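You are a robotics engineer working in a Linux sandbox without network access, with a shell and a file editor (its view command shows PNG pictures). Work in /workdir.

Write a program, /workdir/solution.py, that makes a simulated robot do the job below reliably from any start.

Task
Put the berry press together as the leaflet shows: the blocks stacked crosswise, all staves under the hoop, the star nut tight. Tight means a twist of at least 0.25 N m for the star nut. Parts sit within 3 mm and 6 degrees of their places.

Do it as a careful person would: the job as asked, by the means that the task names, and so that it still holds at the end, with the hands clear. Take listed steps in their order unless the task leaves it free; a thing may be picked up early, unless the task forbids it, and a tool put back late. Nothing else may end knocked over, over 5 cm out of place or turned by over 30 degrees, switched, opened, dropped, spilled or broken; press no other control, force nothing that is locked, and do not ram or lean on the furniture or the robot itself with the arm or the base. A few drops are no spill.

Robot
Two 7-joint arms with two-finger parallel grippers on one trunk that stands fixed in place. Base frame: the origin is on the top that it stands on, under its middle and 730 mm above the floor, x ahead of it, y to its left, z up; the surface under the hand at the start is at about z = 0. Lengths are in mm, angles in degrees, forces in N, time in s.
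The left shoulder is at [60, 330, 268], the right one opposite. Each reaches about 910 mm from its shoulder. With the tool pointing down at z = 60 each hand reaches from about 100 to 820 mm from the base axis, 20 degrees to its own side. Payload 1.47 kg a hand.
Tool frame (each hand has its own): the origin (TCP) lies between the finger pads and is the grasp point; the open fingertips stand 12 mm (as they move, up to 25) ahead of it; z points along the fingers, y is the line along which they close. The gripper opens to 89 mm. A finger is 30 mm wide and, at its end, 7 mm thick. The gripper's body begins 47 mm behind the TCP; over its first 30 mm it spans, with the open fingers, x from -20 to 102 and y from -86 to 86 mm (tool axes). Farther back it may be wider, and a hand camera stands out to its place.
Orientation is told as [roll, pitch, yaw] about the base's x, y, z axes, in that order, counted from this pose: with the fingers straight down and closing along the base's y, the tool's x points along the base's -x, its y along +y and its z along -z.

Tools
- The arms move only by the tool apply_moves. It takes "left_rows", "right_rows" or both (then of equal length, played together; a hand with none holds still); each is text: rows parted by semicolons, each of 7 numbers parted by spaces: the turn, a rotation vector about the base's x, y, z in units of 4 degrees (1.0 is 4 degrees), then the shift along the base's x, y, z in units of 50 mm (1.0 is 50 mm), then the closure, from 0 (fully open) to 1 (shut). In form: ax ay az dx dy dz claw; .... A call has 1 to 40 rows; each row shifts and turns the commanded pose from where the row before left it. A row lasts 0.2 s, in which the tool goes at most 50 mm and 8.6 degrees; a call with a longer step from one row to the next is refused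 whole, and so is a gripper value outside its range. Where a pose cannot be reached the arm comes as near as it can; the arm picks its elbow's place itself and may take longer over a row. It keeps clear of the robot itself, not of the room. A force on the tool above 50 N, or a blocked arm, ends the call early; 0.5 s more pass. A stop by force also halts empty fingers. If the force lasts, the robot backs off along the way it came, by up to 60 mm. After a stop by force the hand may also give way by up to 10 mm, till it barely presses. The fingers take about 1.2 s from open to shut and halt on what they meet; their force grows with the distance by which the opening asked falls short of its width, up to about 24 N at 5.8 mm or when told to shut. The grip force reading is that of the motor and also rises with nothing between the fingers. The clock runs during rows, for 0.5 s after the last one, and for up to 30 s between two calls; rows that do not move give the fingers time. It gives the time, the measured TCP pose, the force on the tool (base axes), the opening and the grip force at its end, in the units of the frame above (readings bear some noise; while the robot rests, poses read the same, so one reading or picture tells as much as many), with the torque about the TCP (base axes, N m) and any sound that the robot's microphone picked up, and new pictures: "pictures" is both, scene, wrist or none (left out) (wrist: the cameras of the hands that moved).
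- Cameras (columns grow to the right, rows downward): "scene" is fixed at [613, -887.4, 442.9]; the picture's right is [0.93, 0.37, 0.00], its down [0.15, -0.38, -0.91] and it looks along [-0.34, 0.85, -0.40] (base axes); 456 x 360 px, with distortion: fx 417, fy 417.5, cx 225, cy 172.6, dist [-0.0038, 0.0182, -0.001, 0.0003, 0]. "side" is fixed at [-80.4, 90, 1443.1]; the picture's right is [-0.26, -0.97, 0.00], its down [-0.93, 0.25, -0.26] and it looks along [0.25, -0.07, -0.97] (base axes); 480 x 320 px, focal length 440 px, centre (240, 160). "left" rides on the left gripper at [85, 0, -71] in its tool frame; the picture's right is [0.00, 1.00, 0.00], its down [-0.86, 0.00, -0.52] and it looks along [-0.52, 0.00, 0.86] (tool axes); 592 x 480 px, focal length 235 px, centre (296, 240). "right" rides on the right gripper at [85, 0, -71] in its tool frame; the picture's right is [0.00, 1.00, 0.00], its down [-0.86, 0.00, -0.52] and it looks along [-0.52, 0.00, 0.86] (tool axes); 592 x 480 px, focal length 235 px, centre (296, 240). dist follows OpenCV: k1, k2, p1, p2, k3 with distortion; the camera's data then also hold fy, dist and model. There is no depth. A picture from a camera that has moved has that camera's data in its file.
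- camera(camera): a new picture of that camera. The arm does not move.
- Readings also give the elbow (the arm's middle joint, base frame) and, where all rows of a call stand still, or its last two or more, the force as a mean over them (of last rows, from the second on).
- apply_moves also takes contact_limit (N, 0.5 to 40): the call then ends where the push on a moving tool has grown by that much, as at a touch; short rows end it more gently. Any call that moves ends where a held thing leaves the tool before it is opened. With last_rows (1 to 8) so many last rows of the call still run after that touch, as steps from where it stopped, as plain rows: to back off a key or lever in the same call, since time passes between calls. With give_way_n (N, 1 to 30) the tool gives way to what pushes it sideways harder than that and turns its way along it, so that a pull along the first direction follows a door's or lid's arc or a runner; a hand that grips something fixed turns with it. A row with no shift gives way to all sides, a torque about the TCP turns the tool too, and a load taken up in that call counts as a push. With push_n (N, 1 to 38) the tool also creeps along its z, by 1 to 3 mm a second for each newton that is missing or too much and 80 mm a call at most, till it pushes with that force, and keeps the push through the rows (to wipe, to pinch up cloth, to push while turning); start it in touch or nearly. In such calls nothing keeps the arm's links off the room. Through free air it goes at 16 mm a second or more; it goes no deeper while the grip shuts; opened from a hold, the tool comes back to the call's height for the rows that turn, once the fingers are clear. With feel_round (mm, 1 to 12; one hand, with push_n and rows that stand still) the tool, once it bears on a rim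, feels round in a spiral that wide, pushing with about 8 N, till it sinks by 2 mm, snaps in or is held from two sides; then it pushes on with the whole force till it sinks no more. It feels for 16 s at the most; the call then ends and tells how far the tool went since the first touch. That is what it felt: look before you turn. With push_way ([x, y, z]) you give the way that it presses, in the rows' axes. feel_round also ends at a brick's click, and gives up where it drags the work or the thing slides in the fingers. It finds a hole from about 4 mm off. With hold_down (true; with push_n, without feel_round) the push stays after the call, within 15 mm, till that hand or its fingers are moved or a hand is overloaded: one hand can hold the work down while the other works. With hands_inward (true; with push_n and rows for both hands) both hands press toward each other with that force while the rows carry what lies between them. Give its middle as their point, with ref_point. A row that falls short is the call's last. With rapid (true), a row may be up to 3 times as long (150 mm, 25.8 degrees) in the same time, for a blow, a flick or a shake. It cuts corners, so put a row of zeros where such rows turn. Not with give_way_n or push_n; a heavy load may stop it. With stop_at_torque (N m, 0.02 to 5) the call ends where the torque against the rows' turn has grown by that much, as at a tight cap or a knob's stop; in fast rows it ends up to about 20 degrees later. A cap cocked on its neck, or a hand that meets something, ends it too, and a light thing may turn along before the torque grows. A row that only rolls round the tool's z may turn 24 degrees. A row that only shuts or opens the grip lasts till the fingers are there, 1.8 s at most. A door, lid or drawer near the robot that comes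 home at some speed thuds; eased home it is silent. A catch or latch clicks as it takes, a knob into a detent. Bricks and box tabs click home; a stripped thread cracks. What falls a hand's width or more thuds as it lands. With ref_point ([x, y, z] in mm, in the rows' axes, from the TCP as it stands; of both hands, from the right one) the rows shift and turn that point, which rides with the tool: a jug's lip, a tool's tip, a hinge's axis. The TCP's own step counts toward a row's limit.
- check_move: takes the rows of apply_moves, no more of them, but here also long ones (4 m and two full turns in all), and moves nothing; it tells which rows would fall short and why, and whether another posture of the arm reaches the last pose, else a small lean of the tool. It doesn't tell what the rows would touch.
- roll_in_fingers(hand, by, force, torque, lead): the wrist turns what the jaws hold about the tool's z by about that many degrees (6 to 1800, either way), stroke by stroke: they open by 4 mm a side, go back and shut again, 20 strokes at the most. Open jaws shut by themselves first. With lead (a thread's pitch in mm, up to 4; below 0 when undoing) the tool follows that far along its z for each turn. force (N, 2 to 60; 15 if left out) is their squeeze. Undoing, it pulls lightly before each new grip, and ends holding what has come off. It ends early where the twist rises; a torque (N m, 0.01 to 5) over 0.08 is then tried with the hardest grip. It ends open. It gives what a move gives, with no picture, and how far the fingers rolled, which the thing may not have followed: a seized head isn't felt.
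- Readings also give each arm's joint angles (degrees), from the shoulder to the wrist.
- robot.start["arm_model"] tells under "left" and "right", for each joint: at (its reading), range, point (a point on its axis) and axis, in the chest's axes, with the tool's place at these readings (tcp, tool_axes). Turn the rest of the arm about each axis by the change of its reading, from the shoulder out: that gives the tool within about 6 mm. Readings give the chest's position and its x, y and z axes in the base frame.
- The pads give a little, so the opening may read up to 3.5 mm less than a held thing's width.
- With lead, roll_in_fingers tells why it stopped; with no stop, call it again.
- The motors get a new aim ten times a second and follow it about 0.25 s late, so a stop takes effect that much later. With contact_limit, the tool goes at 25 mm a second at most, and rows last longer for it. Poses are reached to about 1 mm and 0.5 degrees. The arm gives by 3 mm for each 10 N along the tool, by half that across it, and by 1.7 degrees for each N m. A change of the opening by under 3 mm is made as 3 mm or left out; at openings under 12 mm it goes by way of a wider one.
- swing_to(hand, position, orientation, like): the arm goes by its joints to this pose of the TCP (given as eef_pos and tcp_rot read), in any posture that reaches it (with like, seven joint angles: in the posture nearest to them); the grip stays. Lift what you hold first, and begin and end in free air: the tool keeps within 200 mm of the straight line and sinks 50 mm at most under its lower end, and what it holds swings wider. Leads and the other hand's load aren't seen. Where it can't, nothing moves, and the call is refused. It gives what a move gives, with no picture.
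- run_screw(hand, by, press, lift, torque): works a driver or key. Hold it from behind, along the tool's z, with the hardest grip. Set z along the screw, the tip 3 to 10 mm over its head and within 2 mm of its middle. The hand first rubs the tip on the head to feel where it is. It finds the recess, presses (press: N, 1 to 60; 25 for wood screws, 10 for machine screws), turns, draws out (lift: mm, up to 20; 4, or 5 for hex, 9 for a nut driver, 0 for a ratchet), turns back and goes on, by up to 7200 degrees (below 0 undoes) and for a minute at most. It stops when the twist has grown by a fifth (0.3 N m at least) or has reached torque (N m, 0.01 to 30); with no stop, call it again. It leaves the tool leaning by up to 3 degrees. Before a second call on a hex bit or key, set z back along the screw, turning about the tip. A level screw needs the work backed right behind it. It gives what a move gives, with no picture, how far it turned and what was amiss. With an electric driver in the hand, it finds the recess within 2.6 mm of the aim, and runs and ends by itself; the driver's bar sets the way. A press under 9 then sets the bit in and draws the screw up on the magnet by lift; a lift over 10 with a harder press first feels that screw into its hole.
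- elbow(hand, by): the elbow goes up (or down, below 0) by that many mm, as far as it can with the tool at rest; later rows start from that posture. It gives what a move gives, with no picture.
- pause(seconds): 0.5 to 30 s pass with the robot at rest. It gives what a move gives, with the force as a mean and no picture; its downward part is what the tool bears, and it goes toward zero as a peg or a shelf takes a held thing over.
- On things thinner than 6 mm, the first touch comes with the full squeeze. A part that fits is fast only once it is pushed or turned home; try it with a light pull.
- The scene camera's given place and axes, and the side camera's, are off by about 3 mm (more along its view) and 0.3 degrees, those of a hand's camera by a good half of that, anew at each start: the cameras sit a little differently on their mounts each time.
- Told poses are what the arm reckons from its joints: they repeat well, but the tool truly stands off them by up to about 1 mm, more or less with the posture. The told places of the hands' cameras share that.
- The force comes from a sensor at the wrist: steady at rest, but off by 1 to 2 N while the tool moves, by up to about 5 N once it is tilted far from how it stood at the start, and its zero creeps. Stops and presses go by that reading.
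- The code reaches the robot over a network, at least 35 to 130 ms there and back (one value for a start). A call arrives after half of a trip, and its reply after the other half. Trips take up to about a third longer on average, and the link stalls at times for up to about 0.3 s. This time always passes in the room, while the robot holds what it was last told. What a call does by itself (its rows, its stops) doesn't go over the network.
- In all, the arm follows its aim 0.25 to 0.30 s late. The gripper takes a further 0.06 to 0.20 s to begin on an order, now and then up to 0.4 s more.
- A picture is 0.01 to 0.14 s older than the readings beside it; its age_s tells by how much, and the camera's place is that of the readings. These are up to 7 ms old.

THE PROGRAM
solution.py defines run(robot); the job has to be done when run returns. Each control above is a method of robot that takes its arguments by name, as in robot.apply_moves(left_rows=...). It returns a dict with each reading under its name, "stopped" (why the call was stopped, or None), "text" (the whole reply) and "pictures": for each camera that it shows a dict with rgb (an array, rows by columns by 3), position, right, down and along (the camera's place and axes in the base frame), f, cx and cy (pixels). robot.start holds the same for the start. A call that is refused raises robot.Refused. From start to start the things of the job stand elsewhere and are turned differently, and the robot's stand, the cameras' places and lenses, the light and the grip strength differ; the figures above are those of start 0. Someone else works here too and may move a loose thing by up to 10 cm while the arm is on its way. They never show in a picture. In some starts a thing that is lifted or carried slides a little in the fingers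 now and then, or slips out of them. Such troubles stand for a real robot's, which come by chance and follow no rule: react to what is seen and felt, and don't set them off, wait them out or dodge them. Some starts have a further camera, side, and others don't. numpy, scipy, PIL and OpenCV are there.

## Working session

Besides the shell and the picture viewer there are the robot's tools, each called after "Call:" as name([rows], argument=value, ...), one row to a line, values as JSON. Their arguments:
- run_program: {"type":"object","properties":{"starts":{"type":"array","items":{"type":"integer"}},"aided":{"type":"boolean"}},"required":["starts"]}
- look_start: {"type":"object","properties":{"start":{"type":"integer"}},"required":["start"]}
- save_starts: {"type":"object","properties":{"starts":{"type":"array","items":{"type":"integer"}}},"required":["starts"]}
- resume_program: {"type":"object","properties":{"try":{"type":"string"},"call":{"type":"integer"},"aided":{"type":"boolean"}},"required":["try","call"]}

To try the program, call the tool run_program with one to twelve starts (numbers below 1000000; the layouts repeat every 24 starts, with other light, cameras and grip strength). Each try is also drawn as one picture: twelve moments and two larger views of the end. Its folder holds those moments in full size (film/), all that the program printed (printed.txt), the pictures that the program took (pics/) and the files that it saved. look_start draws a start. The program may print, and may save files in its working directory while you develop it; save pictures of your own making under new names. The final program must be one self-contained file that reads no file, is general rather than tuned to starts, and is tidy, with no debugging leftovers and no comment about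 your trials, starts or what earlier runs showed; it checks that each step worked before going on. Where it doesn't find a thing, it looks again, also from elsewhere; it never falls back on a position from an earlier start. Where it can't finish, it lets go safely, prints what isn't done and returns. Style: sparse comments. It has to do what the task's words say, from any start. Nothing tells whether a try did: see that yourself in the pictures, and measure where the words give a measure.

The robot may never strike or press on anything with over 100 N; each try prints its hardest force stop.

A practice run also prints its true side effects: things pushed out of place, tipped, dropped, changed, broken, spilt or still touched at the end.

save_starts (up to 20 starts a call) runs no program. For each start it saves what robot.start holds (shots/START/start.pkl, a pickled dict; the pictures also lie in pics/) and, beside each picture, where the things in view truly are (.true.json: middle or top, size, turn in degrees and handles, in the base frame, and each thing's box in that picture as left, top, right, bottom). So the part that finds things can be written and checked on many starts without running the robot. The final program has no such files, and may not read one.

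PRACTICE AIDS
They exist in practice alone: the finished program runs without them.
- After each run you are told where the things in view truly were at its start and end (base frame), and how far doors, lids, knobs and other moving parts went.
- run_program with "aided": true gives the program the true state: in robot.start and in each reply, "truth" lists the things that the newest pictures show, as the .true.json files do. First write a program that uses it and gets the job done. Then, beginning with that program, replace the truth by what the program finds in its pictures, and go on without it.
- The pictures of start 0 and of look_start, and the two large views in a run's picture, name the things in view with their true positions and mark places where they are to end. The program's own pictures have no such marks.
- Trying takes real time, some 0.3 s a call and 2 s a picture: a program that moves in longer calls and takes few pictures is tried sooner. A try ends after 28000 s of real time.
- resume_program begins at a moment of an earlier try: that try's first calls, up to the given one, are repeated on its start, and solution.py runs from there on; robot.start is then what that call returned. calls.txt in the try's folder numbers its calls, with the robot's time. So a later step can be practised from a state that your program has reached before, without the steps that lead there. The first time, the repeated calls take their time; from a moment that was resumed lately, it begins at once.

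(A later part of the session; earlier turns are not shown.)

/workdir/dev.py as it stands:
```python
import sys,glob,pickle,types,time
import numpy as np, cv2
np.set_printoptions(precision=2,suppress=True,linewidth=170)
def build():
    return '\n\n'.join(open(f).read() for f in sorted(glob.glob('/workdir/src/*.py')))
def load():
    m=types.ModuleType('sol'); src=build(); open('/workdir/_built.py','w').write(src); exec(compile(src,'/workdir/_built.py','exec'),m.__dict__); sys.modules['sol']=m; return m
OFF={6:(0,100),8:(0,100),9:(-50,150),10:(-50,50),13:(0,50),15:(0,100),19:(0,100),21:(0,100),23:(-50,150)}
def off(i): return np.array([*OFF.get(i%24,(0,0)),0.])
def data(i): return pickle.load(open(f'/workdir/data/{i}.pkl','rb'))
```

```bash
cd /workdir && cat src/g_scene.py src/h_pilot.py src/i_watch.py
```

```text
# ---------------------------------------------------------------- the scene

class Stage:
    """One step of the leaflet, with seats in the press's frame.

    A part is lined up at hover over its seat and let go no higher than drop. A guided one has to enter something.
    """

    def __init__(self, name, shape, seats, hover, drop=2.5, guided=True):
        self.name, self.shape, self.seats = name, shape, seats
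        self.hover, self.drop, self.guided = hover, drop, guided


class Goal(Pose):
    """Where a part is let go over its seat."""

    def __init__(self, pose, stage, seat):
        super().__init__(pose.t + stage.drop * EZ, pose.R)
        self.stage, self.seat = stage, seat


BLOCK_OFFSET = 21.0
SLOTS = [flat(*polar(SLOT_RADIUS, a, SLOT_FLOOR + 50), a + 90) for a in range(0, 360, 36)]
STAGES = [Stage('strainer', STRAINER, [flat(0, 0, SLOT_FLOOR)], 104, 4),
          Stage('half plates', PLATE, [flat(0, 0, 31.6, yaw) for yaw in (-90, 90)], 23, 10.3),
          Stage('lower blocks', BLOCK, [flat(0, y, 60.6) for y in both_ways(BLOCK_OFFSET)], 10, guided=False),
          Stage('upper blocks', BLOCK, [flat(x, 0, 86.6, 90) for x in both_ways(BLOCK_OFFSET)], 10, guided=False),
          Stage('thrust disc', DISC, [flat(0, 0, 99.6)], 32, 5),
          Stage('staves', STAVE, SLOTS, 21, 5),
          Stage('hoop', HOOP, [flat(0, 0, SLOT_FLOOR + 85)], 22, 5),
          Stage('star nut', NUT, [flat(0, 0, 109.6)], 22, 14.5)]
GOOD_FIT, ALLOWED_FIT = (2.2, 4.5), (3.5, 6.5)
PARTS = (HOOP, STRAINER, DISC, PLATE, BLOCK, STAVE, NUT)


class Scene:
    def __init__(self):
        self.things = [Thing(STAND, Pose())]

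    def all(self, shape):
        return [thing for thing in self.things if thing.shape is shape]

    def missing(self, shape):
        return shape.count - len(self.all(shape))

    @property
    def press(self):
        return self.all(PRESS)[0]

    @property
    def mat(self):
        return self.all(UNDERLAY)[0]

    @property
    def parts(self):
        return [thing for thing in self.things if thing.shape in PARTS]

    @property
    def progress(self):
        return sum(bool(thing.seat) for thing in self.things)

    def ground(self, points, inset=0.0):
        return MAT * (np.abs(self.mat.pose.local(points)[..., :2]) < MAT_HALF - inset).all(-1)

    def open_seats(self, stage):
        return [seat for seat in stage.seats if not any(thing.seat is seat for thing in self.things)]

    def undone(self):
        return [stage for stage in STAGES if self.open_seats(stage)]

    def goals(self, stage):
        return [Goal(self.press.pose @ seat @ spin, stage, seat)
                for seat in self.open_seats(stage) for spin in SPINS[stage.shape]]

    def intruders(self, but=None):
        """The parts that lie in the press, but not in a seat; the topmost first."""
        inside = [thing for thing in self.parts
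                  if not thing.seat and thing is not but and norm(self.press.pose.local(thing.skin)[:, :2]).min() < 82]
        return sorted(inside, key=lambda thing: -thing.middle[2])

    def exposed(self):
        """The parts in the press that lie open to view and can have been knocked out of place."""
        k, intruders = STAGES.index(self.undone()[0]), self.intruders()
        seats = STAGES[k].seats
        if STAGES[k - 1].shape in (BLOCK, STAVE) and not any(thing.shape is HOOP for thing in intruders):
            seats = seats + STAGES[k - 1].seats
        return [thing for thing in self.parts if thing.seat in seats] + intruders

    def assign_seats(self, press):
        """Counts an exposed part as seated if it lies in a seat, and the steps before are done."""
        former = {thing: thing.seat for thing in self.exposed()}
        for thing in former:
            thing.seat = None
        for stage in self.undone():
            for seat, thing in itertools.product(self.open_seats(stage), former):
                limits = ALLOWED_FIT if former[thing] is seat else GOOD_FIT
                if thing.shape is stage.shape and np.less(misfit(thing, press @ seat), limits).all():
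                    thing.seat = seat
            if self.open_seats(stage):
                return

    def shift_press(self, pose):
        pose = flat(*pose.t[:2], MAT, heading(pose.R[:, 0]))
        change, self.press.pose = pose @ self.press.pose.inv(), pose
        for thing in self.things:
            if thing.seat:
                thing.pose = change @ thing.pose
# ---------------------------------------------------------------- getting about

class Pilot:
    """Takes one arm at a time through free air, while the other waits out of the way."""

    DETOURS = vec((0, 0, 0), (0, 0, 50), (0, 0, 110), (-70, 0, 50), (70, 0, 50), (-70, 0, 130), (0, 0, 180))

    def __init__(self, planner):
        self.planner = planner

    @staticmethod
    def rise(arm):
        """Lifts the hand over everything on the mat; aslant where the arm cannot go straight up."""
        top = raised(arm.aim, arm.carried)
        height = top.t[2] - arm.aim.t[2]
        if height <= 8:
            return
        if not arm.reaches(top):
            outward = heading(top.t - arm.chain.points[0])
            for (by, lift), bearing in itertools.product(((12, 50), (25, 50), (30, 25), (55, 35)), (0, 60, -60, 180)):
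                aside = polar(by, outward + bearing)
                path = arm.aim.shifted(aside + EZ * min(lift, height)), top.shifted(aside)
                if arm.reaches(*path):
                    return arm.go(*path, pace=(8, 25), contact_limit=10)
        arm.go(top)

    def park(self, arm):
        self.rise(arm)
        if not self.swing(arm, arm.home, arm.home_joints):
            raise Trouble(f'no clear way back for the {arm.name} arm')

    def make_way(self, arm):
        for other in self.planner.arms:
            if other is not arm:
                self.park(other)
        self.rise(arm)

    def fly(self, arm, pose, joints):
        self.make_way(arm)
        if not self.swing(arm, pose, joints, 1):
            self.park(arm)
            if not self.swing(arm, pose, joints, 2):
                raise Trouble(f'no clear way for the {arm.name} arm')

    def visit(self, arm, pose):
        """Takes the empty hand to a pose in whatever posture; false if that is out of reach."""
        self.make_way(arm)
        points = self.planner.space(arm).points
        path = [arm.aim.toward(pose, share) for share in np.linspace(0.1, 0.9, 9)]
        if all(hand_gap(points, step, FULL_OPENING) > 20 for step in path) and arm.reaches(pose):
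            if not arm.move(pose, pace=40):
                raise Trouble(f'the {arm.name} hand was stopped on its way')
            if max(arm.pose.gap(pose)) < 2:
                return True
        (joints,), (reached,) = arm.chain.solve([pose])
        return reached and self.swing(arm, pose, joints, 2)

    @staticmethod
    def clearance(space, start, end, slack=0.0):
        """The room to spare when the joints turn evenly from one posture to the other; less is asked near the ends."""
        arm = space.arm
        joints = np.linspace(start, end, 4 + int(np.abs(end - start).max() / 4))
        t, R, _, _ = arm.chain.forward(joints)
        skin = np.r_[hand_corners(arm.opening).reshape(-1, 3), arm.carried[::15]] @ R.transpose(0, 2, 1) + t[:, None]
        room = space.tall.query(skin, distance_upper_bound=80)[0].min(1)
        for k in np.flatnonzero(room < 80):
            room[k] = min(room[k], hand_gap(space.tall.data, Pose(t[k], R[k]), arm.opening))
        gaps = np.array([np.minimum(room, 30), space.link_gap(joints), skin[..., 2].min(1)])
        travel = norm(skin[:, None] - skin[[0, -1]]).max(2)
        near_ends = (gaps[:, None, [0, -1]] - 4 + travel / 12).min(2)
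        return (gaps - np.minimum(near_ends, vec(28, 20, CRUISE - 15)[:, None] - slack)).min()

    def swing(self, arm, pose, joints, depth=3):
        """Goes there by the joints, with detours where needed; false if no way is found."""
        if max(arm.pose.gap(pose)) < 2:
            return True
        space = self.planner.space(arm, [arm.load])
        if self.clearance(space, arm.joints, joints, 0 if depth else 15) >= 0 and arm.swing(pose, joints):
            return True
        middle = (arm.joints + joints) / 2
        poses = [arm.chain.pose(middle).shifted(by) for by in self.DETOURS]
        vias = [(min(self.clearance(space, arm.joints, via), self.clearance(space, via, joints), 0), via_pose, via)
                for via_pose, via, reached in zip(poses, *arm.chain.solve(poses, middle)) if reached]
        if not depth or not vias:
            return False
        _, via_pose, via = max(vias, key=lambda rated: rated[0])
        return self.swing(arm, via_pose, via, depth - 1) and self.swing(arm, pose, joints, depth - 1)
# ---------------------------------------------------------------- keeping watch

def station(x, y, pitch, yaw=0.0):
    R = hand_down(yaw, pitch)
    return Pose(vec(x, y, 330) - R @ CAMERA, R)


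def stations(rows, ys, yaw):
    """A round of places to look from, there and back along the rows, on either side."""
    return [station(x, side * y, pitch, side * yaw) for side in (1, -1)
            for k, (x, pitch) in enumerate(rows) for y in ys[::(-1) ** k]]


ROUNDS = [stations(((240, 35), (400, 12), (520, 25)), (410, 270, 130), 0),
          stations(((200, 40), (330, 30), (480, 15)), (480, 340, 200, 50), -30),
          stations(((280, 50), (420, -10)), (450, 300, 150, 20), 35)]
CALIBRATING_SIGHTS = (330, 0, 20), (230, 5, 30), (240, 35, -50), (230, 20, -110), (230, 10, 110), (320, 20, -60)
CHECKING_SIGHTS = (235, 25, -10), (235, 25, -90), (235, 25, -170), (235, -25, -90), (225, 0, -90)
TABLE = vec(-90, -600), vec(800, 600)
PRESS_FLOORS = 32, 43, 55, 81, 105, 125
CONVINCING_IN_PRESS = {STRAINER: 0.6, PLATE: 0.5, BLOCK: 0.42, STAVE: 0.45, NUT: 0.38}

SLID = vec(4, 4, 0.15, 0.01, 0.01, 4)
NUDGED = vec(2, 2, 0.4, 0.6, 0.6, 2)
ON_TIP = vec(0.3, 0.3, 2, 0.01, 0.01, 10)
STANDING = vec(3, 3, 0.6, 0.2, 0.2, 0.6)
LOOSE = vec(3, 3, 3, 4, 4, 4)
HELD = vec(0.6, 0.4, 0.5, 0.15, 0.2, 0.7)
SUNK = vec(0.6, 0.4, 2, 0.15, 0.3, 0.7)
TURNED = vec(1.2, 0.4, 2, 0.15, 2, 0.7)


def there(thing, doubt=1.0):
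    return thing.score > doubt * (0.21 if thing.shape is NUT else 0.32)


class Watch:
    """Finds the things and keeps the scene up to date."""

    def __init__(self, arms, scene, pilot):
        self.arms, self.scene, self.pilot = arms, scene, pilot
        self.reported = set()

    def others(self, thing):
        return [other for other in self.scene.things if other is not thing]

    def tour(self, poses, arm=None):
        """Views from these poses, or from higher up where there is no room."""
        views = []
        for pose in poses:
            looker = arm or self.arms[int(pose.t[1] < 0)]
            points = self.pilot.planner.space(looker).points
            lifted = (pose.shifted(lift * EZ) for lift in (0, 30, 60, 90))
            pose = next((pose for pose in lifted if hand_gap(points, pose, FULL_OPENING) > 20), None)
            if pose and self.pilot.visit(looker, raised(pose)):
                if looker.opening < FULL_OPENING - 5:
                    looker.grip(FULL_OPENING)
                if pose.t[2] < looker.aim.t[2] - 3:
                    looker.move(pose, contact_limit=8)
                views.append(looker.look())
        return views

    def round_press(self, arm, sights, height):
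        """Views of the press, each from a distance, a slant and a bearing."""
        poses = []
        for distance, slant, bearing in sights:
            R = hand_down(bearing * arm.side, 23 - slant)
            eye = self.scene.press.pose(height * EZ) - distance * turn(EZ, bearing * arm.side) @ turn(EY, -slant) @ -EZ
            poses.append(Pose(eye - R @ CAMERA, R))
        return self.tour(poses, arm)

    def press_views(self, arm=None):
        arm = arm or self.arms[int(self.scene.press.pose.t[1] < 0)]
        return self.round_press(arm, CHECKING_SIGHTS, 85)

    def survey(self):
        """Finds the press, calibrates the cameras on it, and finds the tall leaflet before going near it."""
        scene, views = self.scene, []
        outer = [pose for pose in ROUNDS[0] if pose(CAMERA)[0] > 450]
        for poses in ROUNDS:
            views += self.tour([pose for pose in poses if pose(CAMERA)[0] < 450])
            scene.things += self.find_press(Search(views, TABLE))
            if not scene.missing(PRESS):
                break
        else:
            raise Trouble('the press was not found')
        close = [view for arm in self.arms[::-1] for view in self.round_press(arm, CALIBRATING_SIGHTS, RING_TOP)]
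        calibrate([scene.press], views + close, [], [LEVEL])
        self.search(Search(views, TABLE), [BOARD])
        for poses in [outer] + ROUNDS[1:]:
            views += self.tour(poses)
            self.search(Search(views, TABLE), [UNDERLAY])
            if not scene.missing(UNDERLAY):
                break
        else:
            raise Trouble('the mat was not found')
        for board in scene.all(BOARD):
            fit(board, views, spans=(12, 10, 8, 6, 4, 3, 2, 2))
        balance(views, scene.mat)
        found = self.search(self.over_table(views))
        things = [thing for thing in scene.things if thing.shape is not STAND]
        scene.shift_press(scene.press.pose)
        scene.mat.pose.t[2] = 0
        spreads = [SLIDING if thing.shape in (PRESS, UNDERLAY) else ANY for thing in things]
        calibrate(things, views + close, scene.things, spreads)
        for thing in found:
            self.settle(thing, views)
        if not self.complete():
            self.find_missing(ROUNDS[1:], views=views)

    def find_press(self, search):
        """The press, turned so that its spout matches too."""
        found = search.find(PRESS, 1, self.scene.all(STAND))
        rivals = [Thing(PRESS, press.pose @ spin) for press in found for spin in spins(36)]
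        for rival in rivals:
            fit(rival, search.views, (), LEVEL, (4, 3, 2))
        return sorted(rivals, key=lambda rival: rival.score)[-1:]

    def complete(self):
        return not any(self.scene.missing(shape) for shape in (RACK, BOARD, *PARTS))

    def over_table(self, views):
        middle = self.scene.mat.pose.t[:2]
        return Search(views, (middle - (400, 480), middle + (345, 480)))

    def search(self, search, shapes=(RACK, BOARD, *PARTS), hints=()):
        """Adds the missing things that the search turns up."""
        scene, count = self.scene, len(self.scene.things)
        for shape in shapes:
            if scene.missing(shape) and len(search.views) > 2:
                scene.things += search.find(shape, scene.missing(shape), scene.things, hints)
        return scene.things[count:]

    def settle(self, thing, views):
        """Refines the pose, and lays the thing level if it looks so."""
        others = self.others(thing)
        fit(thing, views, others, LOOSE, (3, 2, 2))
        if thing.shape is BLOCK:
            polish(thing, views, others)
        sunk = (self.scene.ground(thing.skin, 4) - thing.skin[:, 2]).max()
        if sunk > 0.5:
            thing.pose = thing.pose.shifted(EZ * (sunk - 0.5))
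            fit(thing, views, others, SLID, (3, 2, 2))
        righting = lying(thing.pose.R) @ thing.pose.R.T
        thing.level = False
        if norm(rotvec(righting)) < 6:
            rival = Thing(thing.shape, thing.pose.turned(righting, thing.middle))
            drop = rival.skin[:, 2].min() - self.scene.ground(rival.skin).max()
            rival.pose = rival.pose.shifted(-EZ * drop * (abs(drop) < 4))
            fit(rival, views, others, SLID, (3, 2, 2))
            if rival.score > thing.score - (0.1 if thing.shape is NUT else 0.025):
                thing.pose, thing.score, thing.level = rival.pose, rival.score, True

    def gone(self, things, views, doubt=1.0):
        """Those of the things that these views should show, and don't."""
        gone = []
        for thing in things:
            near = [view for view in views if norm(view.pose.t - thing.middle) < 400]
            if near and not thing.seat and thing.shape not in (STAND, UNDERLAY, BOARD):
                probe = Thing(thing.shape, thing.pose)
                match = fit(probe, near, self.others(thing), NUDGED, (3, 2, 2))
                if match.coverage > 0.3 and not there(probe, doubt):
                    gone.append(thing)
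        return gone

    def confirm(self, arm, view):
        """Makes sure that nothing under the hand has been moved."""
        if arm.load:
            view.mask(arm.load.skin)
        near = [thing for thing in self.scene.parts if norm((thing.middle - arm.pose.t)[:2]) < 200
                and thing is not arm.load and (thing, thing.moves) not in self.reported]
        gone = self.gone(near, [view], 0.7)
        if gone:
            self.reported.update((thing, thing.moves) for thing in gone)
            raise Lost(gone)

    def refine(self, thing, views):
        """Refines the pose, also from a little nearer and farther, which looks much the same."""
        others, sideways = self.others(thing), np.cross(views[-1].tool.R[:, 1], EZ)
        rivals = [Thing(thing.shape, thing.pose.shifted(by * sideways)) for by in (0, -7, 7)]
        matches = [fit(rival, views, others, SLID if thing.level else NUDGED, (6, 5, 4, 3, 2, 2)) for rival in rivals]
        best = matches[np.argmax([max(0.45, rivals[0].score + 0.05), rivals[1].score, rivals[2].score])]
        thing.score = best.thing.score
        if there(thing):
            thing.pose = best.thing.pose
        elif best.coverage > 0.15:
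            raise Lost([thing])

    def review(self, thing, views):
        """Refines the pose, also if the thing has tilted; false if it is not there."""
        others, rival = self.others(thing), Thing(thing.shape, thing.pose)
        fit(thing, views, others, SLID if thing.level else NUDGED, (5, 4, 3, 2, 2))
        fit(rival, views, others, ANY, (8, 8, 6, 4, 3, 2, 2))
        if rival.score > max(thing.score + 0.12, 0.45) and max(misfit(rival, thing.pose)) > 3.5:
            thing.pose, thing.score, thing.level = rival.pose, rival.score, False
        return there(thing, 0.8)

    def refine_press(self, views):
        """The pose of the press as these views show it."""
        press = self.scene.press
        probe = Thing(PRESS, press.pose)
        fit(probe, views, self.others(press), STANDING, (5, 4, 3, 2, 2))
        if not there(probe):
            raise Lost([press])
        self.scene.shift_press(probe.pose)
        return probe.pose

    def follow_load(self, arm, view):
        """Finds how the load sits in the fingers, also after it has slid or turned between the pads."""
        thing, tool = arm.load, view.tool
        others, start, closing = self.others(thing), thing.pose, tool.R[:, 1]
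        pads = tool(EZ * (reach(arm.opening) - 10))

        def held(pose, spread, spans):
            match = fit(Thing(thing.shape, pose), [view], others, spread, spans, tool.R)
            return match.thing, match.score_across(closing) + match.thing.score if len(match.index) >= 10 else np.nan

        best, firm = held(start, HELD, (6, 5, 4, 3, 2, 2))
        if firm < 0.9:
            downs, worth = (-EZ, -tool.R @ arm.taken.hand.R[2]), 0
            tilts = range(-52, 53, 4) if norm(np.cross(thing.middle - pads, EZ)) > 4 else range(-6, 7, 3)
            for down, depth, tilt in itertools.product(downs[:1 + (angle(*downs) > 8)], range(0, 21, 3), tilts):
                pose = start.turned(turn(closing, tilt), pads).shifted(depth * down)
                rival, score = held(pose, TURNED if tilt else SUNK, (5, 3, 2))
                value = score - 0.25 * bool(tilt) - 0.15 * abs(tilt) / tilts.stop
                if score > (max(0.95, 1.75 * firm) if tilt else max(0.88, firm + 0.25)) and value > worth:
                    best, worth = rival, value
        thing.pose, thing.score = best.pose, best.score
        arm.hold = tool.inv() @ thing.pose

    def audit(self, views):
        """Looks in the press for missing parts, and checks those that lie open there."""
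        scene, press = self.scene, self.refine_press(views)
        self.search_press(views, press)
        gone = [thing for thing in scene.exposed()
                if len(Match(thing, views, scene.things).index) > 60 and not self.review(thing, views)]
        if gone:
            scene.things = [thing for thing in scene.things if thing not in gone]
            self.search_press(views, press)
        scene.assign_seats(press)

    def search_press(self, views, press):
        """Adds the missing parts that lie in the press; one that may as well lie in a seat is taken to."""
        stage, middle = self.scene.undone()[0], press.t[:2]
        if stage.shape is NUT and self.scene.missing(NUT):
            self.search_spindle(views, press)
        seated = [Thing(stage.shape, press @ seat) for seat in self.scene.open_seats(stage)]
        search = Search(views, (middle - 125, middle + 125), PRESS_FLOORS, CONVINCING_IN_PRESS)
        for thing in self.search(search, PARTS, seated):
            self.settle(thing, views)
        for thing, rival in itertools.product(self.scene.intruders(), seated):
            if thing.shape is rival.shape and np.less(misfit(thing, rival.pose), (8, 15)).all():
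                fit(rival, views, self.others(thing), SLID)
                if rival.score > thing.score - 0.025:
                    thing.pose, thing.score, thing.level = rival.pose, rival.score, True

    def search_spindle(self, views, press):
        """Adds the nut if it sits on the tip of the spindle."""
        rivals = [Thing(NUT, press @ flat(0, 0, NUT_ON_TIP, yaw)) for yaw in range(0, 60, 15)]
        for rival in rivals:
            fit(rival, views, self.scene.things, ON_TIP)
        nut = max(rivals, key=lambda rival: rival.score)
        if there(nut, 1.15):
            nut.level = True
            self.scene.things.append(nut)

    def find_missing(self, rounds, places=(), views=()):
        """Looks for what has moved or is missing, from one round of places after the other.

        Things at the given places, and in later rounds all poor matches, have to prove themselves anew.
        """
        scene, views, doubted = self.scene, list(views), []
        for k, poses in enumerate(rounds):
            views += self.tour(poses)
            gone = self.gone(scene.things, views)
            for press in self.find_press(Search(views, TABLE)) if scene.press in gone else ():
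                scene.shift_press(press.pose)
            doubted += [thing for thing in scene.parts if not thing.seat and thing not in scene.intruders()
                        and (thing.score < 0.6 if k else any(norm(place - thing.middle) < 60 for place in places))]
            scene.things = [thing for thing in scene.things if thing not in gone + doubted or thing.shape is PRESS]
            for thing in self.search(self.over_table(views), hints=doubted + gone):
                self.settle(thing, views)
                thing.moves = max((old.moves for old in doubted if norm(old.middle - thing.middle) < 40), default=0)
            by_press = any(norm((place - scene.press.pose.t)[:2]) < 170 for place in places)
            if not k and (by_press or not self.complete()):
                self.audit(self.press_views())
            if self.complete():
                return
```

```bash
cd /workdir && cat src/j_job.py
```

```text
# ---------------------------------------------------------------- the job

PATIENCE, MOST_SEARCHES = 30, 12
TIGHT, PITCH = 0.45, 1.75
PECKS = np.r_[[vec(0, 0, 0)], polar(1.4, (0, 180, 90, 270)), polar(2.8, (0, 180)),
              polar(2, (45, 135, 225, 315)), polar(2.8, (90, 270))]


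class Job:
    def __init__(self, robot):
        self.robot, self.scene = robot, Scene()
        self.arms = [Arm(robot, name) for name in HANDS]
        self.planner = Planner(self.arms, self.scene)
        self.pilot = Pilot(self.planner)
        self.watch = Watch(self.arms, self.scene, self.pilot)
        self.doubts, self.searches = [], collections.Counter()
        self.tries, self.tight = 0, False

    def work(self):
        self.watch.survey()
        attempts = collections.Counter()
        while self.scene.undone():
            progress = self.scene.progress
            attempts[progress] += 1
            if attempts[progress] > PATIENCE or self.searches[progress] > MOST_SEARCHES:
                raise Trouble(f'no headway with the {self.scene.undone()[0].name}')
            try:
                self.recover()
                if self.scene.undone():
                    self.step(self.scene.undone()[0])
            except Lost as lost:
                self.doubts.append(lost.things)
            except Trouble:
                pass

    def let_go(self):
        """Puts down what is still held and takes the hands away."""
        for arm in self.arms:
            for self.tries in range(1, 5):
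                with contextlib.suppress(Trouble):
                    if arm.load and not arm.empty:
                        self.put(arm, self.planner.put_down(arm, []))
        for arm in self.arms:
            with contextlib.suppress(Trouble):
                self.pilot.park(arm)

    def recover(self):
        """Notes what has slipped out of a hand, and finds what is no longer where it was."""
        for arm in self.arms:
            if arm.load:
                arm.grip(0)
                if arm.empty:
                    self.doubts.append([arm.load])
                    self.scene.things.remove(arm.load)
                    arm.load = None
        if self.doubts and not any(arm.load for arm in self.arms):
            first = self.searches[self.scene.progress] % len(ROUNDS)
            self.searches[self.scene.progress] += 1
            places = [thing.middle for things in self.doubts for thing in things]
            self.watch.find_missing(ROUNDS[first:] + ROUNDS[:first], places)
            self.doubts.clear()

    def step(self, stage):
        for arm in self.arms:
            if arm.load:
                self.tries += 1
                all_clear = not self.doubts and not self.scene.intruders(arm.load)
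                wanted = all_clear and arm.load.shape is stage.shape and self.tries < 4
                return self.put(arm, self.planner.put_down(arm, self.scene.goals(stage) if wanted else []))
        move, self.tries = self.plan(stage), 0
        self.approach(move)
        if isinstance(move, Shove):
            return self.shove(move)
        if isinstance(move, Drag):
            return self.drag(move)
        if stage.shape is NUT and norm(self.scene.press.pose.local(move.thing.pose.t) - NUT_ON_TIP * EZ) < 6:
            return self.run_down(move.arm, move.thing, stage.seats[0])
        self.pick(move)
        self.put(move.arm, move.put)

    def plan(self, stage):
        scene, planner = self.scene, self.planner
        things = [thing for thing in scene.all(stage.shape) if not thing.seat]
        if not things:
            raise Lost([])
        intruders = scene.intruders()
        for margin in (3, 1, -1):
            if intruders:
                move = planner.clear_press(intruders, stage, margin)
            else:
                move = planner.next_move(things, scene.goals(stage), margin)
            if move:
                return move
        for arm in self.arms:
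            arm.shunned.clear()
        raise Lost(intruders or things)

    def approach(self, move):
        """Brings the fingers down by the thing, after a close look at it."""
        arm, thing, way = move.arm, move.thing, move.pick
        thing.pose = way.pose
        self.pilot.make_way(arm)
        arm.grip(way.opening)
        with arm.trying(way.hand):
            self.pilot.fly(arm, way.top, way.joints)
            if not arm.reaches(backed_off(way.hand), way.hand):
                raise Trouble(f'the {thing.shape.name} is out of reach this way')
        views = [arm.look()]
        self.watch.confirm(arm, views[0])
        with arm.trying(way.hand):
            arm.go(backed_off(way.hand), contact_limit=8)
            views.append(arm.look())
            self.watch.refine(thing, views)
            hand = thing.pose @ way.grasp.pose
            if self.planner.space(arm, [thing]).gap(hand, way.grasp.width, way.opening) < min(0, way.gap - 1):
                raise Trouble(f'no room for the fingers at the {thing.shape.name}')
            arm.move(backed_off(hand, 35), backed_off(hand, 10), hand, pace=(5, 5, 2.5), contact_limit=4)
            if arm.pose.gap(hand)[0] > 3:
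                raise Lost([thing])

    def shove(self, move):
        arm, thing = move.arm, move.thing
        thing.pose, thing.moves = thing.pose.shifted(move.by - 4 * unit(move.by)), thing.moves + 1
        arm.shift(move.by, pace=4, contact_limit=6)
        back = arm.aim.shifted(-3 * unit(move.by))
        arm.go(back, backed_off(back), pace=(3, 10))
        self.check(arm, thing, None)

    def drag(self, move):
        """Slides the thing along under the fingertips, which go farther as they slip on it."""
        arm, thing, goal = move.arm, move.thing, move.goal
        arm.shift(-9 * EZ, pace=1.3, contact_limit=3)
        start = flat(*thing.pose.t, heading(thing.pose.R[:, 0]))
        end, hold = Pose((*goal.t[:2], start.t[2]), goal.R), start.inv() @ arm.aim
        arm.move(*(start.toward(end, share) @ hold for share in np.linspace(0, 3, 13)), pace=2, push_n=4)
        thing.pose, thing.level = start.toward(end, 0.7), True
        arm.move(backed_off(arm.aim), pace=8)
        arm.aim = arm.pose
        self.watch.audit(self.watch.press_views(arm))

    @staticmethod
    def pick(move):
        arm, thing, way = move.arm, move.thing, move.pick
        with arm.trying(way.hand):
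            arm.grip(0)
            if not -5 < arm.opening - way.grasp.width < 3:
                arm.grip(way.opening)
                raise Lost([thing])
        arm.load, arm.hold, arm.width, arm.taken = thing, arm.pose.inv() @ thing.pose, arm.opening, way
        arm.hold.t[1] = way.grasp.pose.inv().t[1]
        thing.seat, thing.moves = None, thing.moves + 1
        near = backed_off(arm.aim)
        arm.go(backed_off(arm.aim, 24), near, raised(near, arm.carried), pace=(6, 15, 25))

    def put(self, arm, way):
        thing, stage, seat = arm.load, ASIDE, None
        if isinstance(way.pose, Goal):
            stage, seat = way.pose.stage, way.pose.seat
        screwed = seat and thing.shape is NUT
        way = wound_back(arm, way) if screwed else way
        with arm.trying(way.hand):
            self.pilot.fly(arm, way.top, way.joints)
            if not arm.reaches(way.hand):
                raise Trouble(f'the {thing.shape.name} cannot be put down this way')
        target = self.line_up(arm, way, stage)
        self.lower(arm, target, stage)
        if seat and not stage.guided:
            self.trim(arm, target)
        if screwed:
            self.start_thread(arm)
            self.run_down(arm, thing, seat)
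        else:
            self.release(arm, way, target)
            self.check(arm, thing, seat)

    def line_up(self, arm, way, stage):
        """Brings the load over its place by sight, and gives the pose that it is to have there."""
        thing, target = arm.load, way.pose.shifted(-EZ * stage.drop)
        in_press = self.scene.press.pose.inv() @ target
        space = self.planner.space(arm, [thing])
        for look in range(4):
            view = arm.look()
            self.watch.follow_load(arm, view)
            if stage is not ASIDE:
                target = self.watch.refine_press([view]) @ in_press
            elif not look and not self.doubts:
                self.watch.confirm(arm, view)
            hand = target @ arm.hold.inv()
            lowest = hand.shifted(EZ * stage.drop)
            if max(lowest.gap(way.hand)) > 2.5:
                if min(space.gap(lowest, way.grasp.width, way.opening), space.ground_gap(lowest, way.grasp.width)) < 0:
                    raise Trouble(f'the {thing.shape.name} has slid in the fingers')
            hover = hand.shifted(EZ * stage.hover)
            error = max(arm.aim.gap(hover))
            if error > 0.3 and not arm.move(hover, contact_limit=8):
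                if stage is ASIDE and arm.pose.gap(hover)[0] < 15 * (1 + self.tries):
                    break
                self.doubts.append([thing] + [self.scene.press] * (stage is not ASIDE))
                raise Trouble(f'the {thing.shape.name} has met something too early')
            if error < 2:
                break
        return target

    def lower(self, arm, target, stage):
        """Feels the load down into its place, trying all round where it catches on an edge."""
        tare, start = arm.force, arm.aim
        floor = start.t[2] - (arm.load.pose.t[2] - target.t[2]) - 25
        touches = []
        for peck in PECKS @ turn(EZ, heading(start.R[:, 0])).T:
            if touches:
                places = arm.aim.t, start.t + peck
                arm.go(*(Pose((*place[:2], max(touches) + 2.5), start.R) for place in places), pace=3)
            for _ in range(4):
                self.touch_down(arm, floor, 7 if touches and stage.guided else 3.5)
                side = (arm.force - tare) * (1, 1, 0)
                if norm(side) > 1.5:
                    arm.shift(unit(side) * min(1.5, norm(side) / 5))
                if arm.load.pose.t[2] - target.t[2] < stage.drop:
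                    return
                touches.append(arm.pose.t[2])
                if touches[-1] > min(touches[:-1], default=np.inf) - 1 and norm(side) < 1.5:
                    break
            if not stage.guided:
                return
        self.doubts.append([self.scene.press, arm.load])
        raise Trouble(f'the {arm.load.shape.name} does not go in')

    @staticmethod
    def touch_down(arm, floor, force=3.5):
        arm.shift(EZ * (floor - arm.aim.t[2]), pace=1.3, contact_limit=force)
        if arm.empty:
            raise Trouble(f'the {arm.load.shape.name} has slipped out')

    def trim(self, arm, target):
        """Sets the load down anew as long as the hand has come down beside its aim."""
        for _ in range(3):
            error = (target.t - arm.load.pose.t) * (1, 1, 0)
            if norm(error) < 0.8:
                return
            arm.move(arm.aim.shifted(2 * EZ), arm.aim.shifted(2 * EZ + 0.8 * error), pace=2, contact_limit=5)
            self.touch_down(arm, arm.aim.t[2] - 8)

    @staticmethod
    def release(arm, way, target):
        thing, arm.load = arm.load, None
        thing.pose, thing.level = Pose((*thing.pose.t[:2], target.t[2]), target.R), True
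        arm.grip(way.opening)
        arm.go(backed_off(arm.aim, 24), backed_off(arm.aim), pace=(6, 13))

    def check(self, arm, thing, seat):
        """Looks how the thing has come to lie; from all round, if it is not plainly in its seat."""
        views, released = [arm.look()], thing.pose
        if self.watch.review(thing, views) and thing.level:
            if not seat or np.less(misfit(thing, self.watch.refine_press(views) @ seat), GOOD_FIT).all():
                thing.seat = seat
                return
        thing.pose, thing.level = released, True
        if seat:
            self.watch.audit(self.watch.press_views(arm))
        if not seat or not self.watch.complete():
            raise Lost([thing])

    @staticmethod
    def start_thread(arm):
        """Turns the nut under a light push, and pulls to feel that it has caught."""
        quarters = [arm.aim.turned(turn(EZ, -by), arm.load.pose.t) for by in (90, 180, 270)]
        arm.move(*quarters, push_n=4, stop_at_torque=0.3)
        held_at = arm.pose.t[2]
        arm.shift(EZ * 5, pace=1, contact_limit=4)
        if arm.empty or arm.pose.t[2] > held_at + 3:
            raise Trouble('the star nut did not take the thread')

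    def run_down(self, arm, nut, seat):
        """Screws the nut down and makes sure that it has come to bear."""
        home = self.scene.press.pose @ seat
        arm.load, nut.pose, nut.seat = None, home, seat
        for _ in range(3):
            for _ in range(6):
                arm.roll(900, torque=TIGHT, lead=PITCH)
                if 'rose to the torque' in (arm.stopped or '') or 'shut on nothing' in (arm.stopped or ''):
                    break
            tight, grip = 'rose to the torque' in (arm.stopped or ''), arm.aim
            excess = self.feel_top(arm, home.t[2] + NUT_HEIGHT)
            if excess < -10:
                nut.seat = None
                raise Lost([nut])
            self.tight = tight and excess < 4
            if self.tight:
                return
            arm.grip(70)
            arm.go(grip, pace=3, contact_limit=8)
            if tight:
                arm.roll(-360, torque=2 * TIGHT, lead=-PITCH)
        arm.go(backed_off(arm.aim), pace=8)

    @staticmethod
    def feel_top(arm, height):
        """Touches what is under the hand with shut fingers, and tells how far that stands above a height."""
        arm.go(backed_off(arm.aim), pace=8)
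        above = arm.aim
        arm.grip(0)
        arm.shift(EZ * (height - 12 + reach(0) - above.t[2]), pace=1.3, contact_limit=3)
        excess = arm.pose.t[2] - reach(0) - height
        arm.go(above, pace=8)
        return excess


def wound_back(arm, way):
    """The same way with the wrist turned back, so that it has nearly a whole turn ahead."""
    sense = np.sign(arm.chain.forward(way.joints[None])[3][0, 6, 2])
    back = 150 - sense * way.joints[6]
    spin = turn(EZ, back), way.pose.t
    wound = Way(way.pose.turned(*spin), way.grasp, way.cost)
    wound.opening, wound.top = way.opening, way.top.turned(*spin)
    wound.joints = way.joints + sense * back * np.eye(7)[6]
    return wound


ASIDE = Stage('aside', None, [], 12, 0, guided=False)


def run(robot):
    job = Job(robot)
    try:
        job.work()
    except Trouble as trouble:
        print(f'Stopped: {trouble}.')
    job.let_go()
    undone = [stage.name for stage in job.scene.undone()] + ['tightening the star nut'] * (not job.tight)
    print('Not done: ' + ', '.join(undone) if undone else 'The press is put together and the star nut is tight.')
```

```bash
cd /workdir && cat /tmp/stub.py && cat harness.py && cat brief && free -m && df -h /workdir | tail -1
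```

```text
exec(open('/workdir/harness.py').read())
ST['limit']=7
ST['noroll']=True
def run(robot): main(robot)
import os
os.environ.setdefault('OMP_NUM_THREADS','1')
import sys; sys.path.insert(0,'/workdir')
import dev,pickle,cv2,time,traceback,functools,numpy as np
cv2.setNumThreads(1)
S=dev.load(); globals().update({k:v for k,v in S.__dict__.items() if not k.startswith('__')})
open('built.py','w').write(dev.build())
LOG=open('log.txt','w'); T0=time.time(); ST=dict(n=0,t=0,truth={},pic=0,rt=0,job=None,view=None)
os.makedirs('ov',exist_ok=True)
def log(*a): print('%4d %5.0f %4.0f'%(ST['n'],ST['t'],time.time()-T0),*a,file=LOG,flush=True)
NAME={'round strainer':STRAINER,'half pressing plate':PLATE,'press block':BLOCK,'red thrust disc':DISC,'basket stave':STAVE}
def f1(v): return '('+' '.join('%.1f'%x for x in np.ravel(v))+')'
def desc(t):
    R=t.pose.R; return '%s %s y%.1f t%.1f sc%.2f%s'%(t.shape.name,f1(t.middle),heading(R[:,0]),angle(R[:,2],EZ),t.score,'L' if t.level else '')
def err(t):
    L=[k for k in ST['truth'] if NAME.get(k['name']) is t.shape]
    if not L: return ''
    k=min(L,key=lambda k:norm(np.array(k['centre'])-t.middle)); e=t.middle-k['centre']
    if norm(e)>25: return ''
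    return 'ERR%s true y%s t%s'%(f1(e),k['yaw'],k['tilt'])
class Proxy:
    def __init__(s,r): s.r=r; s.start=r.start; s.Refused=r.Refused
    def __getattr__(s,name):
        f=getattr(s.r,name)
        def call(**k):
            t=time.time(); ST['n']+=1
            try: r=f(**k)
            except s.r.Refused as e:
                log('   REFUSED',name,str(e)[:200]); raise
            ST['rt']+=time.time()-t; ST['t']=r.get('time',ST['t'])
            if name=='camera': ST['truth']=r.get('truth',[])
            hand=k.get('hand') or k.get('camera') or ('left' if 'left_rows' in k else 'right')
            if name=='check_move':
                if 'every row is in reach' not in r['text']: log('   CHECK',r['text'][:300])
            elif name!='camera':
                log('      .',name[:5],hand[0],f1(r[hand+'_eef_pos']),f1(r[hand+'_tcp_rot']),'F',f1(r[hand+'_wrist_force']),'op',r[hand+'_opening'],'j7 %.0f'%r[hand+'_joint angles'][6],(r.get('stopped') or '').replace('the force on the tool changed by as much as was asked','TOUCH').split('; the commanded')[0][:160])
                snd=[v for kk,v in r.items() if 'sound' in kk or 'heard' in kk]
                if snd: log('   SOUND',snd)
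            return r
        return call
COL={'stave':(0,255,0),'block':(255,255,0),'base':(0,255,255)}
def overlay(view,tag,things=None):
    allt=ST['job'].scene.things; s=2
    im=cv2.resize(view.rgb[...,::-1],None,fx=s,fy=s,interpolation=cv2.INTER_CUBIC)
    for t in things or allt:
        if not len(t.shape.points): continue
        m=Match(t,[view],allt)
        for u,v in view.project(t.pose(t.shape.points[m.index])):
            cv2.circle(im,(int(((u+.5)*s-.5)*16),int(((v+.5)*s-.5)*16)),16,COL.get(t.shape.name,(255,0,255)),-1,cv2.LINE_AA,4)
    cv2.imwrite('ov/%04d_%s.jpg'%(view.n,tag),im,[1,88])
def dump(tag):
    J=ST['job']
    d=dict(things=[(t.shape.name,t.pose.t,t.pose.R,t.score,t.level,t.moves,[(i,j) for i,st in enumerate(STAGES) for j,q in enumerate(st.seats) if q is t.seat]) for t in J.scene.things],
        arms=[dict(error=a.mount.error.copy(),white=a.mount.white,claw=a.claw,aim=(a.aim.t,a.aim.R),load=J.scene.things.index(a.load) if a.load in J.scene.things else None,hold=a.hold and (a.hold.t,a.hold.R),width=a.width) for a in J.arms],start={k:v for k,v in J.robot.start.items() if k!='pictures'})
    pickle.dump(d,open('ov/%04d_%s.state'%(ST['n'],tag),'wb'))
def wrap(cls,name,before=None,after=None):
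    raw=cls.__dict__[name]; static=isinstance(raw,staticmethod); f=raw.__func__ if static else raw
    def g(*a,**k):
        c=before(*a,**k) if before else None
        try: r=f(*a,**k)
        except Trouble as e:
            if after: after(c,e,*a,**k)
            raise
        if after: after(c,r,*a,**k)
        return r
    setattr(cls,name,staticmethod(g) if static else g)
def a_look(c,v,arm):
    v.n=ST['n']; ST['view']=v
    pickle.dump(dict(jpg=cv2.imencode('.png',v.rgb)[1],told=(v.told.t,v.told.R),f=v.f,centre=v.centre,tool=(v.tool.t,v.tool.R),opening=arm.opening,hand=arm.name,error=arm.mount.error.copy(),white=arm.mount.white,truth=ST['truth'],hold=arm.load and (arm.load.shape.name,arm.hold.t,arm.hold.R,arm.taken.hand.R),things=[(t.shape.name,t.pose.t,t.pose.R,t.level,bool(t.seat)) for t in ST['job'].scene.things]),open('ov/%04d.view'%v.n,'wb'))
wrap(Arm,'look',after=a_look)
def a_survey(c,r,w,*a,**k):
    log('SURVEY',r or '',[f1(a.mount.error*[1,1,1,10,10,10]) for a in w.arms],'missing',[(s.name,w.scene.missing(s)) for s in (RACK,BOARD,*PARTS) if w.scene.missing(s)])
    for t in w.scene.things[1:]:
        if t not in c: log('    ',desc(t),err(t))
wrap(Watch,'survey',lambda w:[],a_survey)
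wrap(Watch,'find_missing',lambda w,*a,**k:(log('FIND',a[1:],ROUNDS.index(a[0][0])),list(w.scene.things))[1],a_survey)
def a_gone(c,r,w,things,views,*a):
    if r: log('  GONE',[desc(t) for t in r]); overlay(views[-1],'gone')
wrap(Watch,'gone',after=a_gone)
def a_refine(c,r,w,t,views):
    log('   refine',desc(t),'moved',f1(t.pose.t-c.t),'%.1f'%c.gap(t.pose)[1],err(t),r or ''); overlay(views[-1],'refine',[t])
wrap(Watch,'refine',lambda w,t,v:t.pose,a_refine)
wrap(Watch,'review',lambda w,t,v:t.pose,a_refine)
wrap(Watch,'audit',lambda w,v:log('AUDIT',len(v)),lambda c,r,w,v:[log('    ',desc(t),'seat' if t.seat else 'LOOSE',err(t),r or '') for t in w.scene.parts if norm((t.middle-w.scene.press.pose.t)[:2])<110 and not t.seat])
def a_press(c,r,w,views): log('   press moved',f1(w.scene.press.pose.t-c.t),'%.2f'%c.gap(w.scene.press.pose)[1],r if isinstance(r,Exception) else f1(np.r_[r.t,rotvec(r.R)]))
wrap(Watch,'refine_press',lambda w,v:w.scene.press.pose,a_press)
def a_load(c,r,w,arm,view):
    d=arm.hold@c.inv(); t=arm.load
    log('   load',desc(t),'in hand',f1(arm.hold(t.shape.middle)-c(t.shape.middle)),f1(rotvec(d.R)),err(t)); overlay(view,'load',[t,w.scene.press])
wrap(Watch,'follow_load',lambda w,arm,v:arm.hold,a_load)
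def a_plan(c,m,j,st):
    if isinstance(m,Exception): return log('PLAN failed',st.name,m)
    if isinstance(m,Drag): return log('PLAN drag %.1fs'%(time.time()-c),desc(m.thing),m.arm.name,f1(m.goal.t),'gap %.1f'%m.pick.gap)
    if isinstance(m,Shove): return log('PLAN shove ASIDE %.1fs'%(time.time()-c),desc(m.thing),m.arm.name,f1(m.by),'gap %.1f'%m.pick.gap)
    log('PLAN',st.name,'%.1fs'%(time.time()-c),desc(m.thing),m.arm.name,'final' if isinstance(m.put.pose,Goal) else 'ASIDE','to',f1(m.put.pose.t),'gap %.1f %.1f'%(m.pick.gap,m.put.gap),'cost %.1f %.1f %.1f'%(m.pick.cost,m.pick.grasp.cost,m.put.cost),'w',m.pick.grasp.width,'op',m.pick.opening,m.put.opening,'tilt %d %d'%(angle(m.pick.hand.R[:,2],-EZ),angle(m.put.hand.R[:,2],-EZ)))
wrap(Job,'plan',lambda j,st:(dump('plan'),time.time())[1],a_plan)
def a_lower(c,r,j,arm,target,stage): log('  LOWER',r or '','calls',ST['n']-c[0],'height %.1f'%(arm.load.pose.t[2]-target.t[2]),'side',f1((arm.aim.t-c[1])[:2]))
wrap(Job,'lower',lambda j,arm,*a:(ST['n'],arm.aim.t),a_lower)
def a_check(c,r,j,arm,t,seat):
    log('  CHECK',desc(t),'seated' if t.seat else 'NOT SEATED' if seat else 'aside',f1(misfit(t,j.scene.press.pose@seat)) if seat else '',err(t),r or '')
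wrap(Job,'check',after=a_check)
class Abort(Exception): pass
def b_step(j,st):
    n=sum(bool(t.seat) for t in j.scene.parts); ST['best']=max(ST.get('best',0),n); ST.setdefault('cnt',collections.Counter())[n]+=1
    if n<ST['best']-ST.get('back',2) or ST['cnt'][n]>ST.get('limit',9) or n>=ST.get('upto',99): raise Abort('%d seated, best %d'%(n,ST['best']))
wrap(Job,'step',b_step,lambda c,r,*a:r and log('TROUBLE',r))
wrap(Job,'recover',after=lambda c,r,*a:r and log('TROUBLE in recover',r))
wrap(Planner,'put_down',lambda p,arm,goals:log('  REPLAN put',len(goals)))
def b_roll(*a,**k):
    if ST.get('noroll'): raise Abort('nut engaged')
wrap(Arm,'roll',b_roll)
wrap(Job,'feel_top',after=lambda c,r,*a:log('  NUT TOP',r))
AIM=open('aim.txt','w')
wrap(Arm,'move',after=lambda c,r,a,*p,**k:print(ST['n'],a.name,int(r is True),int('contact_limit' in k),int(bool(a.load)),*np.round(np.r_[a.aim.t,a.pose.t-a.aim.t,rotvec(a.pose.R@a.aim.R.T)],2),file=AIM,flush=True))
wrap(Job,'trim',lambda j,arm,t:(ST['n'],arm.load.pose.t-t.t),lambda c,r,j,arm,t:log('  TRIM',ST['n']-c[0],f1(c[1]),f1(arm.load.pose.t-t.t)))
init=Job.__init__
def init2(s,r): init(s,r); ST['job']=s
Job.__init__=init2
SH={s.name:s for s in (STAND,PRESS,UNDERLAY,RACK,BOARD,HOOP,STRAINER,DISC,PLATE,NUT,BLOCK,STAVE)}
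def restore(J,d):
    J.scene.things[:]=[]
    for n,t,R,sc,lv,mv,seat in d['things']:
        k=Thing(SH[n],Pose(t,Rotation.from_matrix(R).as_matrix()),sc); k.level,k.moves=lv,mv; k.seat=STAGES[seat[0][0]].seats[seat[0][1]] if seat else None; J.scene.things.append(k)
    J.scene.shift_press(J.scene.press.pose)
    for k in J.scene.things:
        if k.seat and 'snap' in ST: k.pose=J.scene.press.pose@k.seat
    for a,e in zip(J.arms,d['arms']):
        a.mount.error,a.mount.white,a.claw,a.aim,a.width=e['error'],e['white'],e['claw'],Pose(*e['aim']),e['width']
        a.aim=a.pose if max(a.aim.gap(a.pose))>3 else a.aim
        if e['load'] is not None: a.load,a.hold=J.scene.things[e['load']],Pose(*e['hold'])
def main(robot,state=None):
    robot=Proxy(robot)
    if state:
        d=pickle.load(open(state,'rb')); robot.start={**d['start'],**robot.start}; ST['n']=int(os.path.basename(state)[:4])
        Watch.survey=lambda w:restore(ST['job'],d)
    try: S.run(robot)
    except Abort as e:
        log('ABORT',e); print('ABORT',e)
    except Exception:
        log('CRASH',traceback.format_exc()); print('CRASH')
    log('END','undone',[s.name for s in ST['job'].scene.undone()],'robot time %.0f'%ST['rt'])
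def inject(plan,seed=0):
    """plan: {seated count: share of the descent}: the load is let go over the press"""
    import re
    rng=np.random.default_rng(seed+int(re.search(r'start(\d+)',os.getcwd()).group(1)))
    plan=dict(plan(rng)); log('INJECT plan',plan); old=Job.line_up
    def line_up(j,arm,way,stage):
        n=sum(bool(t.seat) for t in j.scene.parts)
        if stage is not ASIDE and n in plan:
            share=plan.pop(n); thing=arm.load
            hover=way.hand.shifted(EZ*(stage.hover-stage.drop))
            arm.move(arm.aim.toward(hover,share),contact_limit=8)
            log('INJECT drop',thing.shape.name,'share %.2f'%share,f1(thing.middle))
            arm.grip(min(89,arm.opening+4)); arm.move(rest=3); arm.grip(0)
            if arm.empty:
                j.doubts.append([thing,j.scene.press]); raise Trouble('injected drop')
        return old(j,arm,way,stage)
    Job.line_up=line_up
def inject_pick(plan,seed=0):
    """plan: {seated count: tilt}: the load is let go right after it has been lifted"""
    import re
    rng=np.random.default_rng(seed+int(re.search(r'start(\d+)',os.getcwd()).group(1)))
    plan=dict(plan(rng)); log('INJECT pick plan',plan); old=Job.put
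    def put(j,arm,way):
        n=sum(bool(t.seat) for t in j.scene.parts)
        if n in plan and isinstance(way.pose,Goal):
            tilt=plan.pop(n); thing=arm.load
            for sgn in (1,-1):
                p=arm.aim.turned(turn(arm.aim.R[:,1],sgn*tilt),arm.aim.t).shifted(20*EZ)
                if arm.reaches(p): arm.move(p); break
            log('INJECT drop',thing.shape.name,'tilt %.0f'%tilt,f1(thing.middle))
            arm.grip(min(89,arm.opening+10)); arm.move(rest=3); arm.grip(0)
            raise Trouble('injected drop')
        return old(j,arm,way)
    Job.put=put
def inject_way(plan,seed=0):
    """plan: {seated count: number of drops}: the load is let go somewhere between its pick and the press"""
    import re
    rng=np.random.default_rng(seed+int(re.search(r'start(\d+)',os.getcwd()).group(1)))
    plan=dict(plan(rng)); log('INJECT way plan',plan); old=Job.put; first={}
    S.PATIENCE=S.MOST_SEARCHES=999
    def put(j,arm,way):
        n=sum(bool(t.seat) for t in j.scene.parts)
        if plan.get(n) and isinstance(way.pose,Goal):
            thing=arm.load; src=first.setdefault(n,thing.middle)
            with arm.trying(way.hand): j.pilot.fly(arm,way.top,way.joints)
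            for k in range(9):
                by=((src-thing.middle)*rng.uniform(0,1)**1.3+rng.normal(0,12,3))*(1,1,0)
                if arm.reaches(arm.aim.shifted(by)): arm.go(arm.aim.shifted(by)); break
            plan[n]-=1; ST['cnt'][n]=0
            d=(thing.middle-j.scene.press.pose.t)
            log('INJECT drop',thing.shape.name,f1(thing.middle),'r %.0f'%norm(d[:2]))
            arm.grip(min(89,arm.opening+5)); arm.move(rest=3); arm.grip(0)
            if arm.empty:
                j.doubts.append([thing]); raise Trouble('injected drop')
        return old(j,arm,way)
    Job.put=put
#!/bin/bash
# brief run... : troubles and odd things
for r in "$@"; do echo "== $r"; awk '
/TROUBLE|REFUSED|FIND|GONE|AUDIT|ABORT|CRASH|END|REPLAN|SOUND|NOT SEATED|PLAN failed|NUT TOP|LOOSE|SURVEY/ {print substr($0,1,190); next}
/LOWER/ { for(i=1;i<=NF;i++) if($i=="calls" && $(i+1)>3) print substr($0,1,150); next}
/ PLAN / { if ($0 ~ /ASIDE/ && $0 !~ /PLAN staves/) print substr($0,1,190); else { match($0,/ [0-9.]+s /); if (substr($0,RSTART+1,RLENGTH-3)+0>15) print substr($0,1,190)} }
/ CHECK .* seated \(/ { match($0,/seated \([0-9.]+ [0-9.]+/); split(substr($0,RSTART+8,RLENGTH-8),a," "); if (a[1]>2.0||a[2]>3) print substr($0,1,160)}
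' runs/$r/log.txt; done
               total        used        free      shared  buff/cache   available
Mem:            3984         376        3532          13         318        3608
Swap:              0           0           0
/dev/vda        252G   34G   48G  42% /
```

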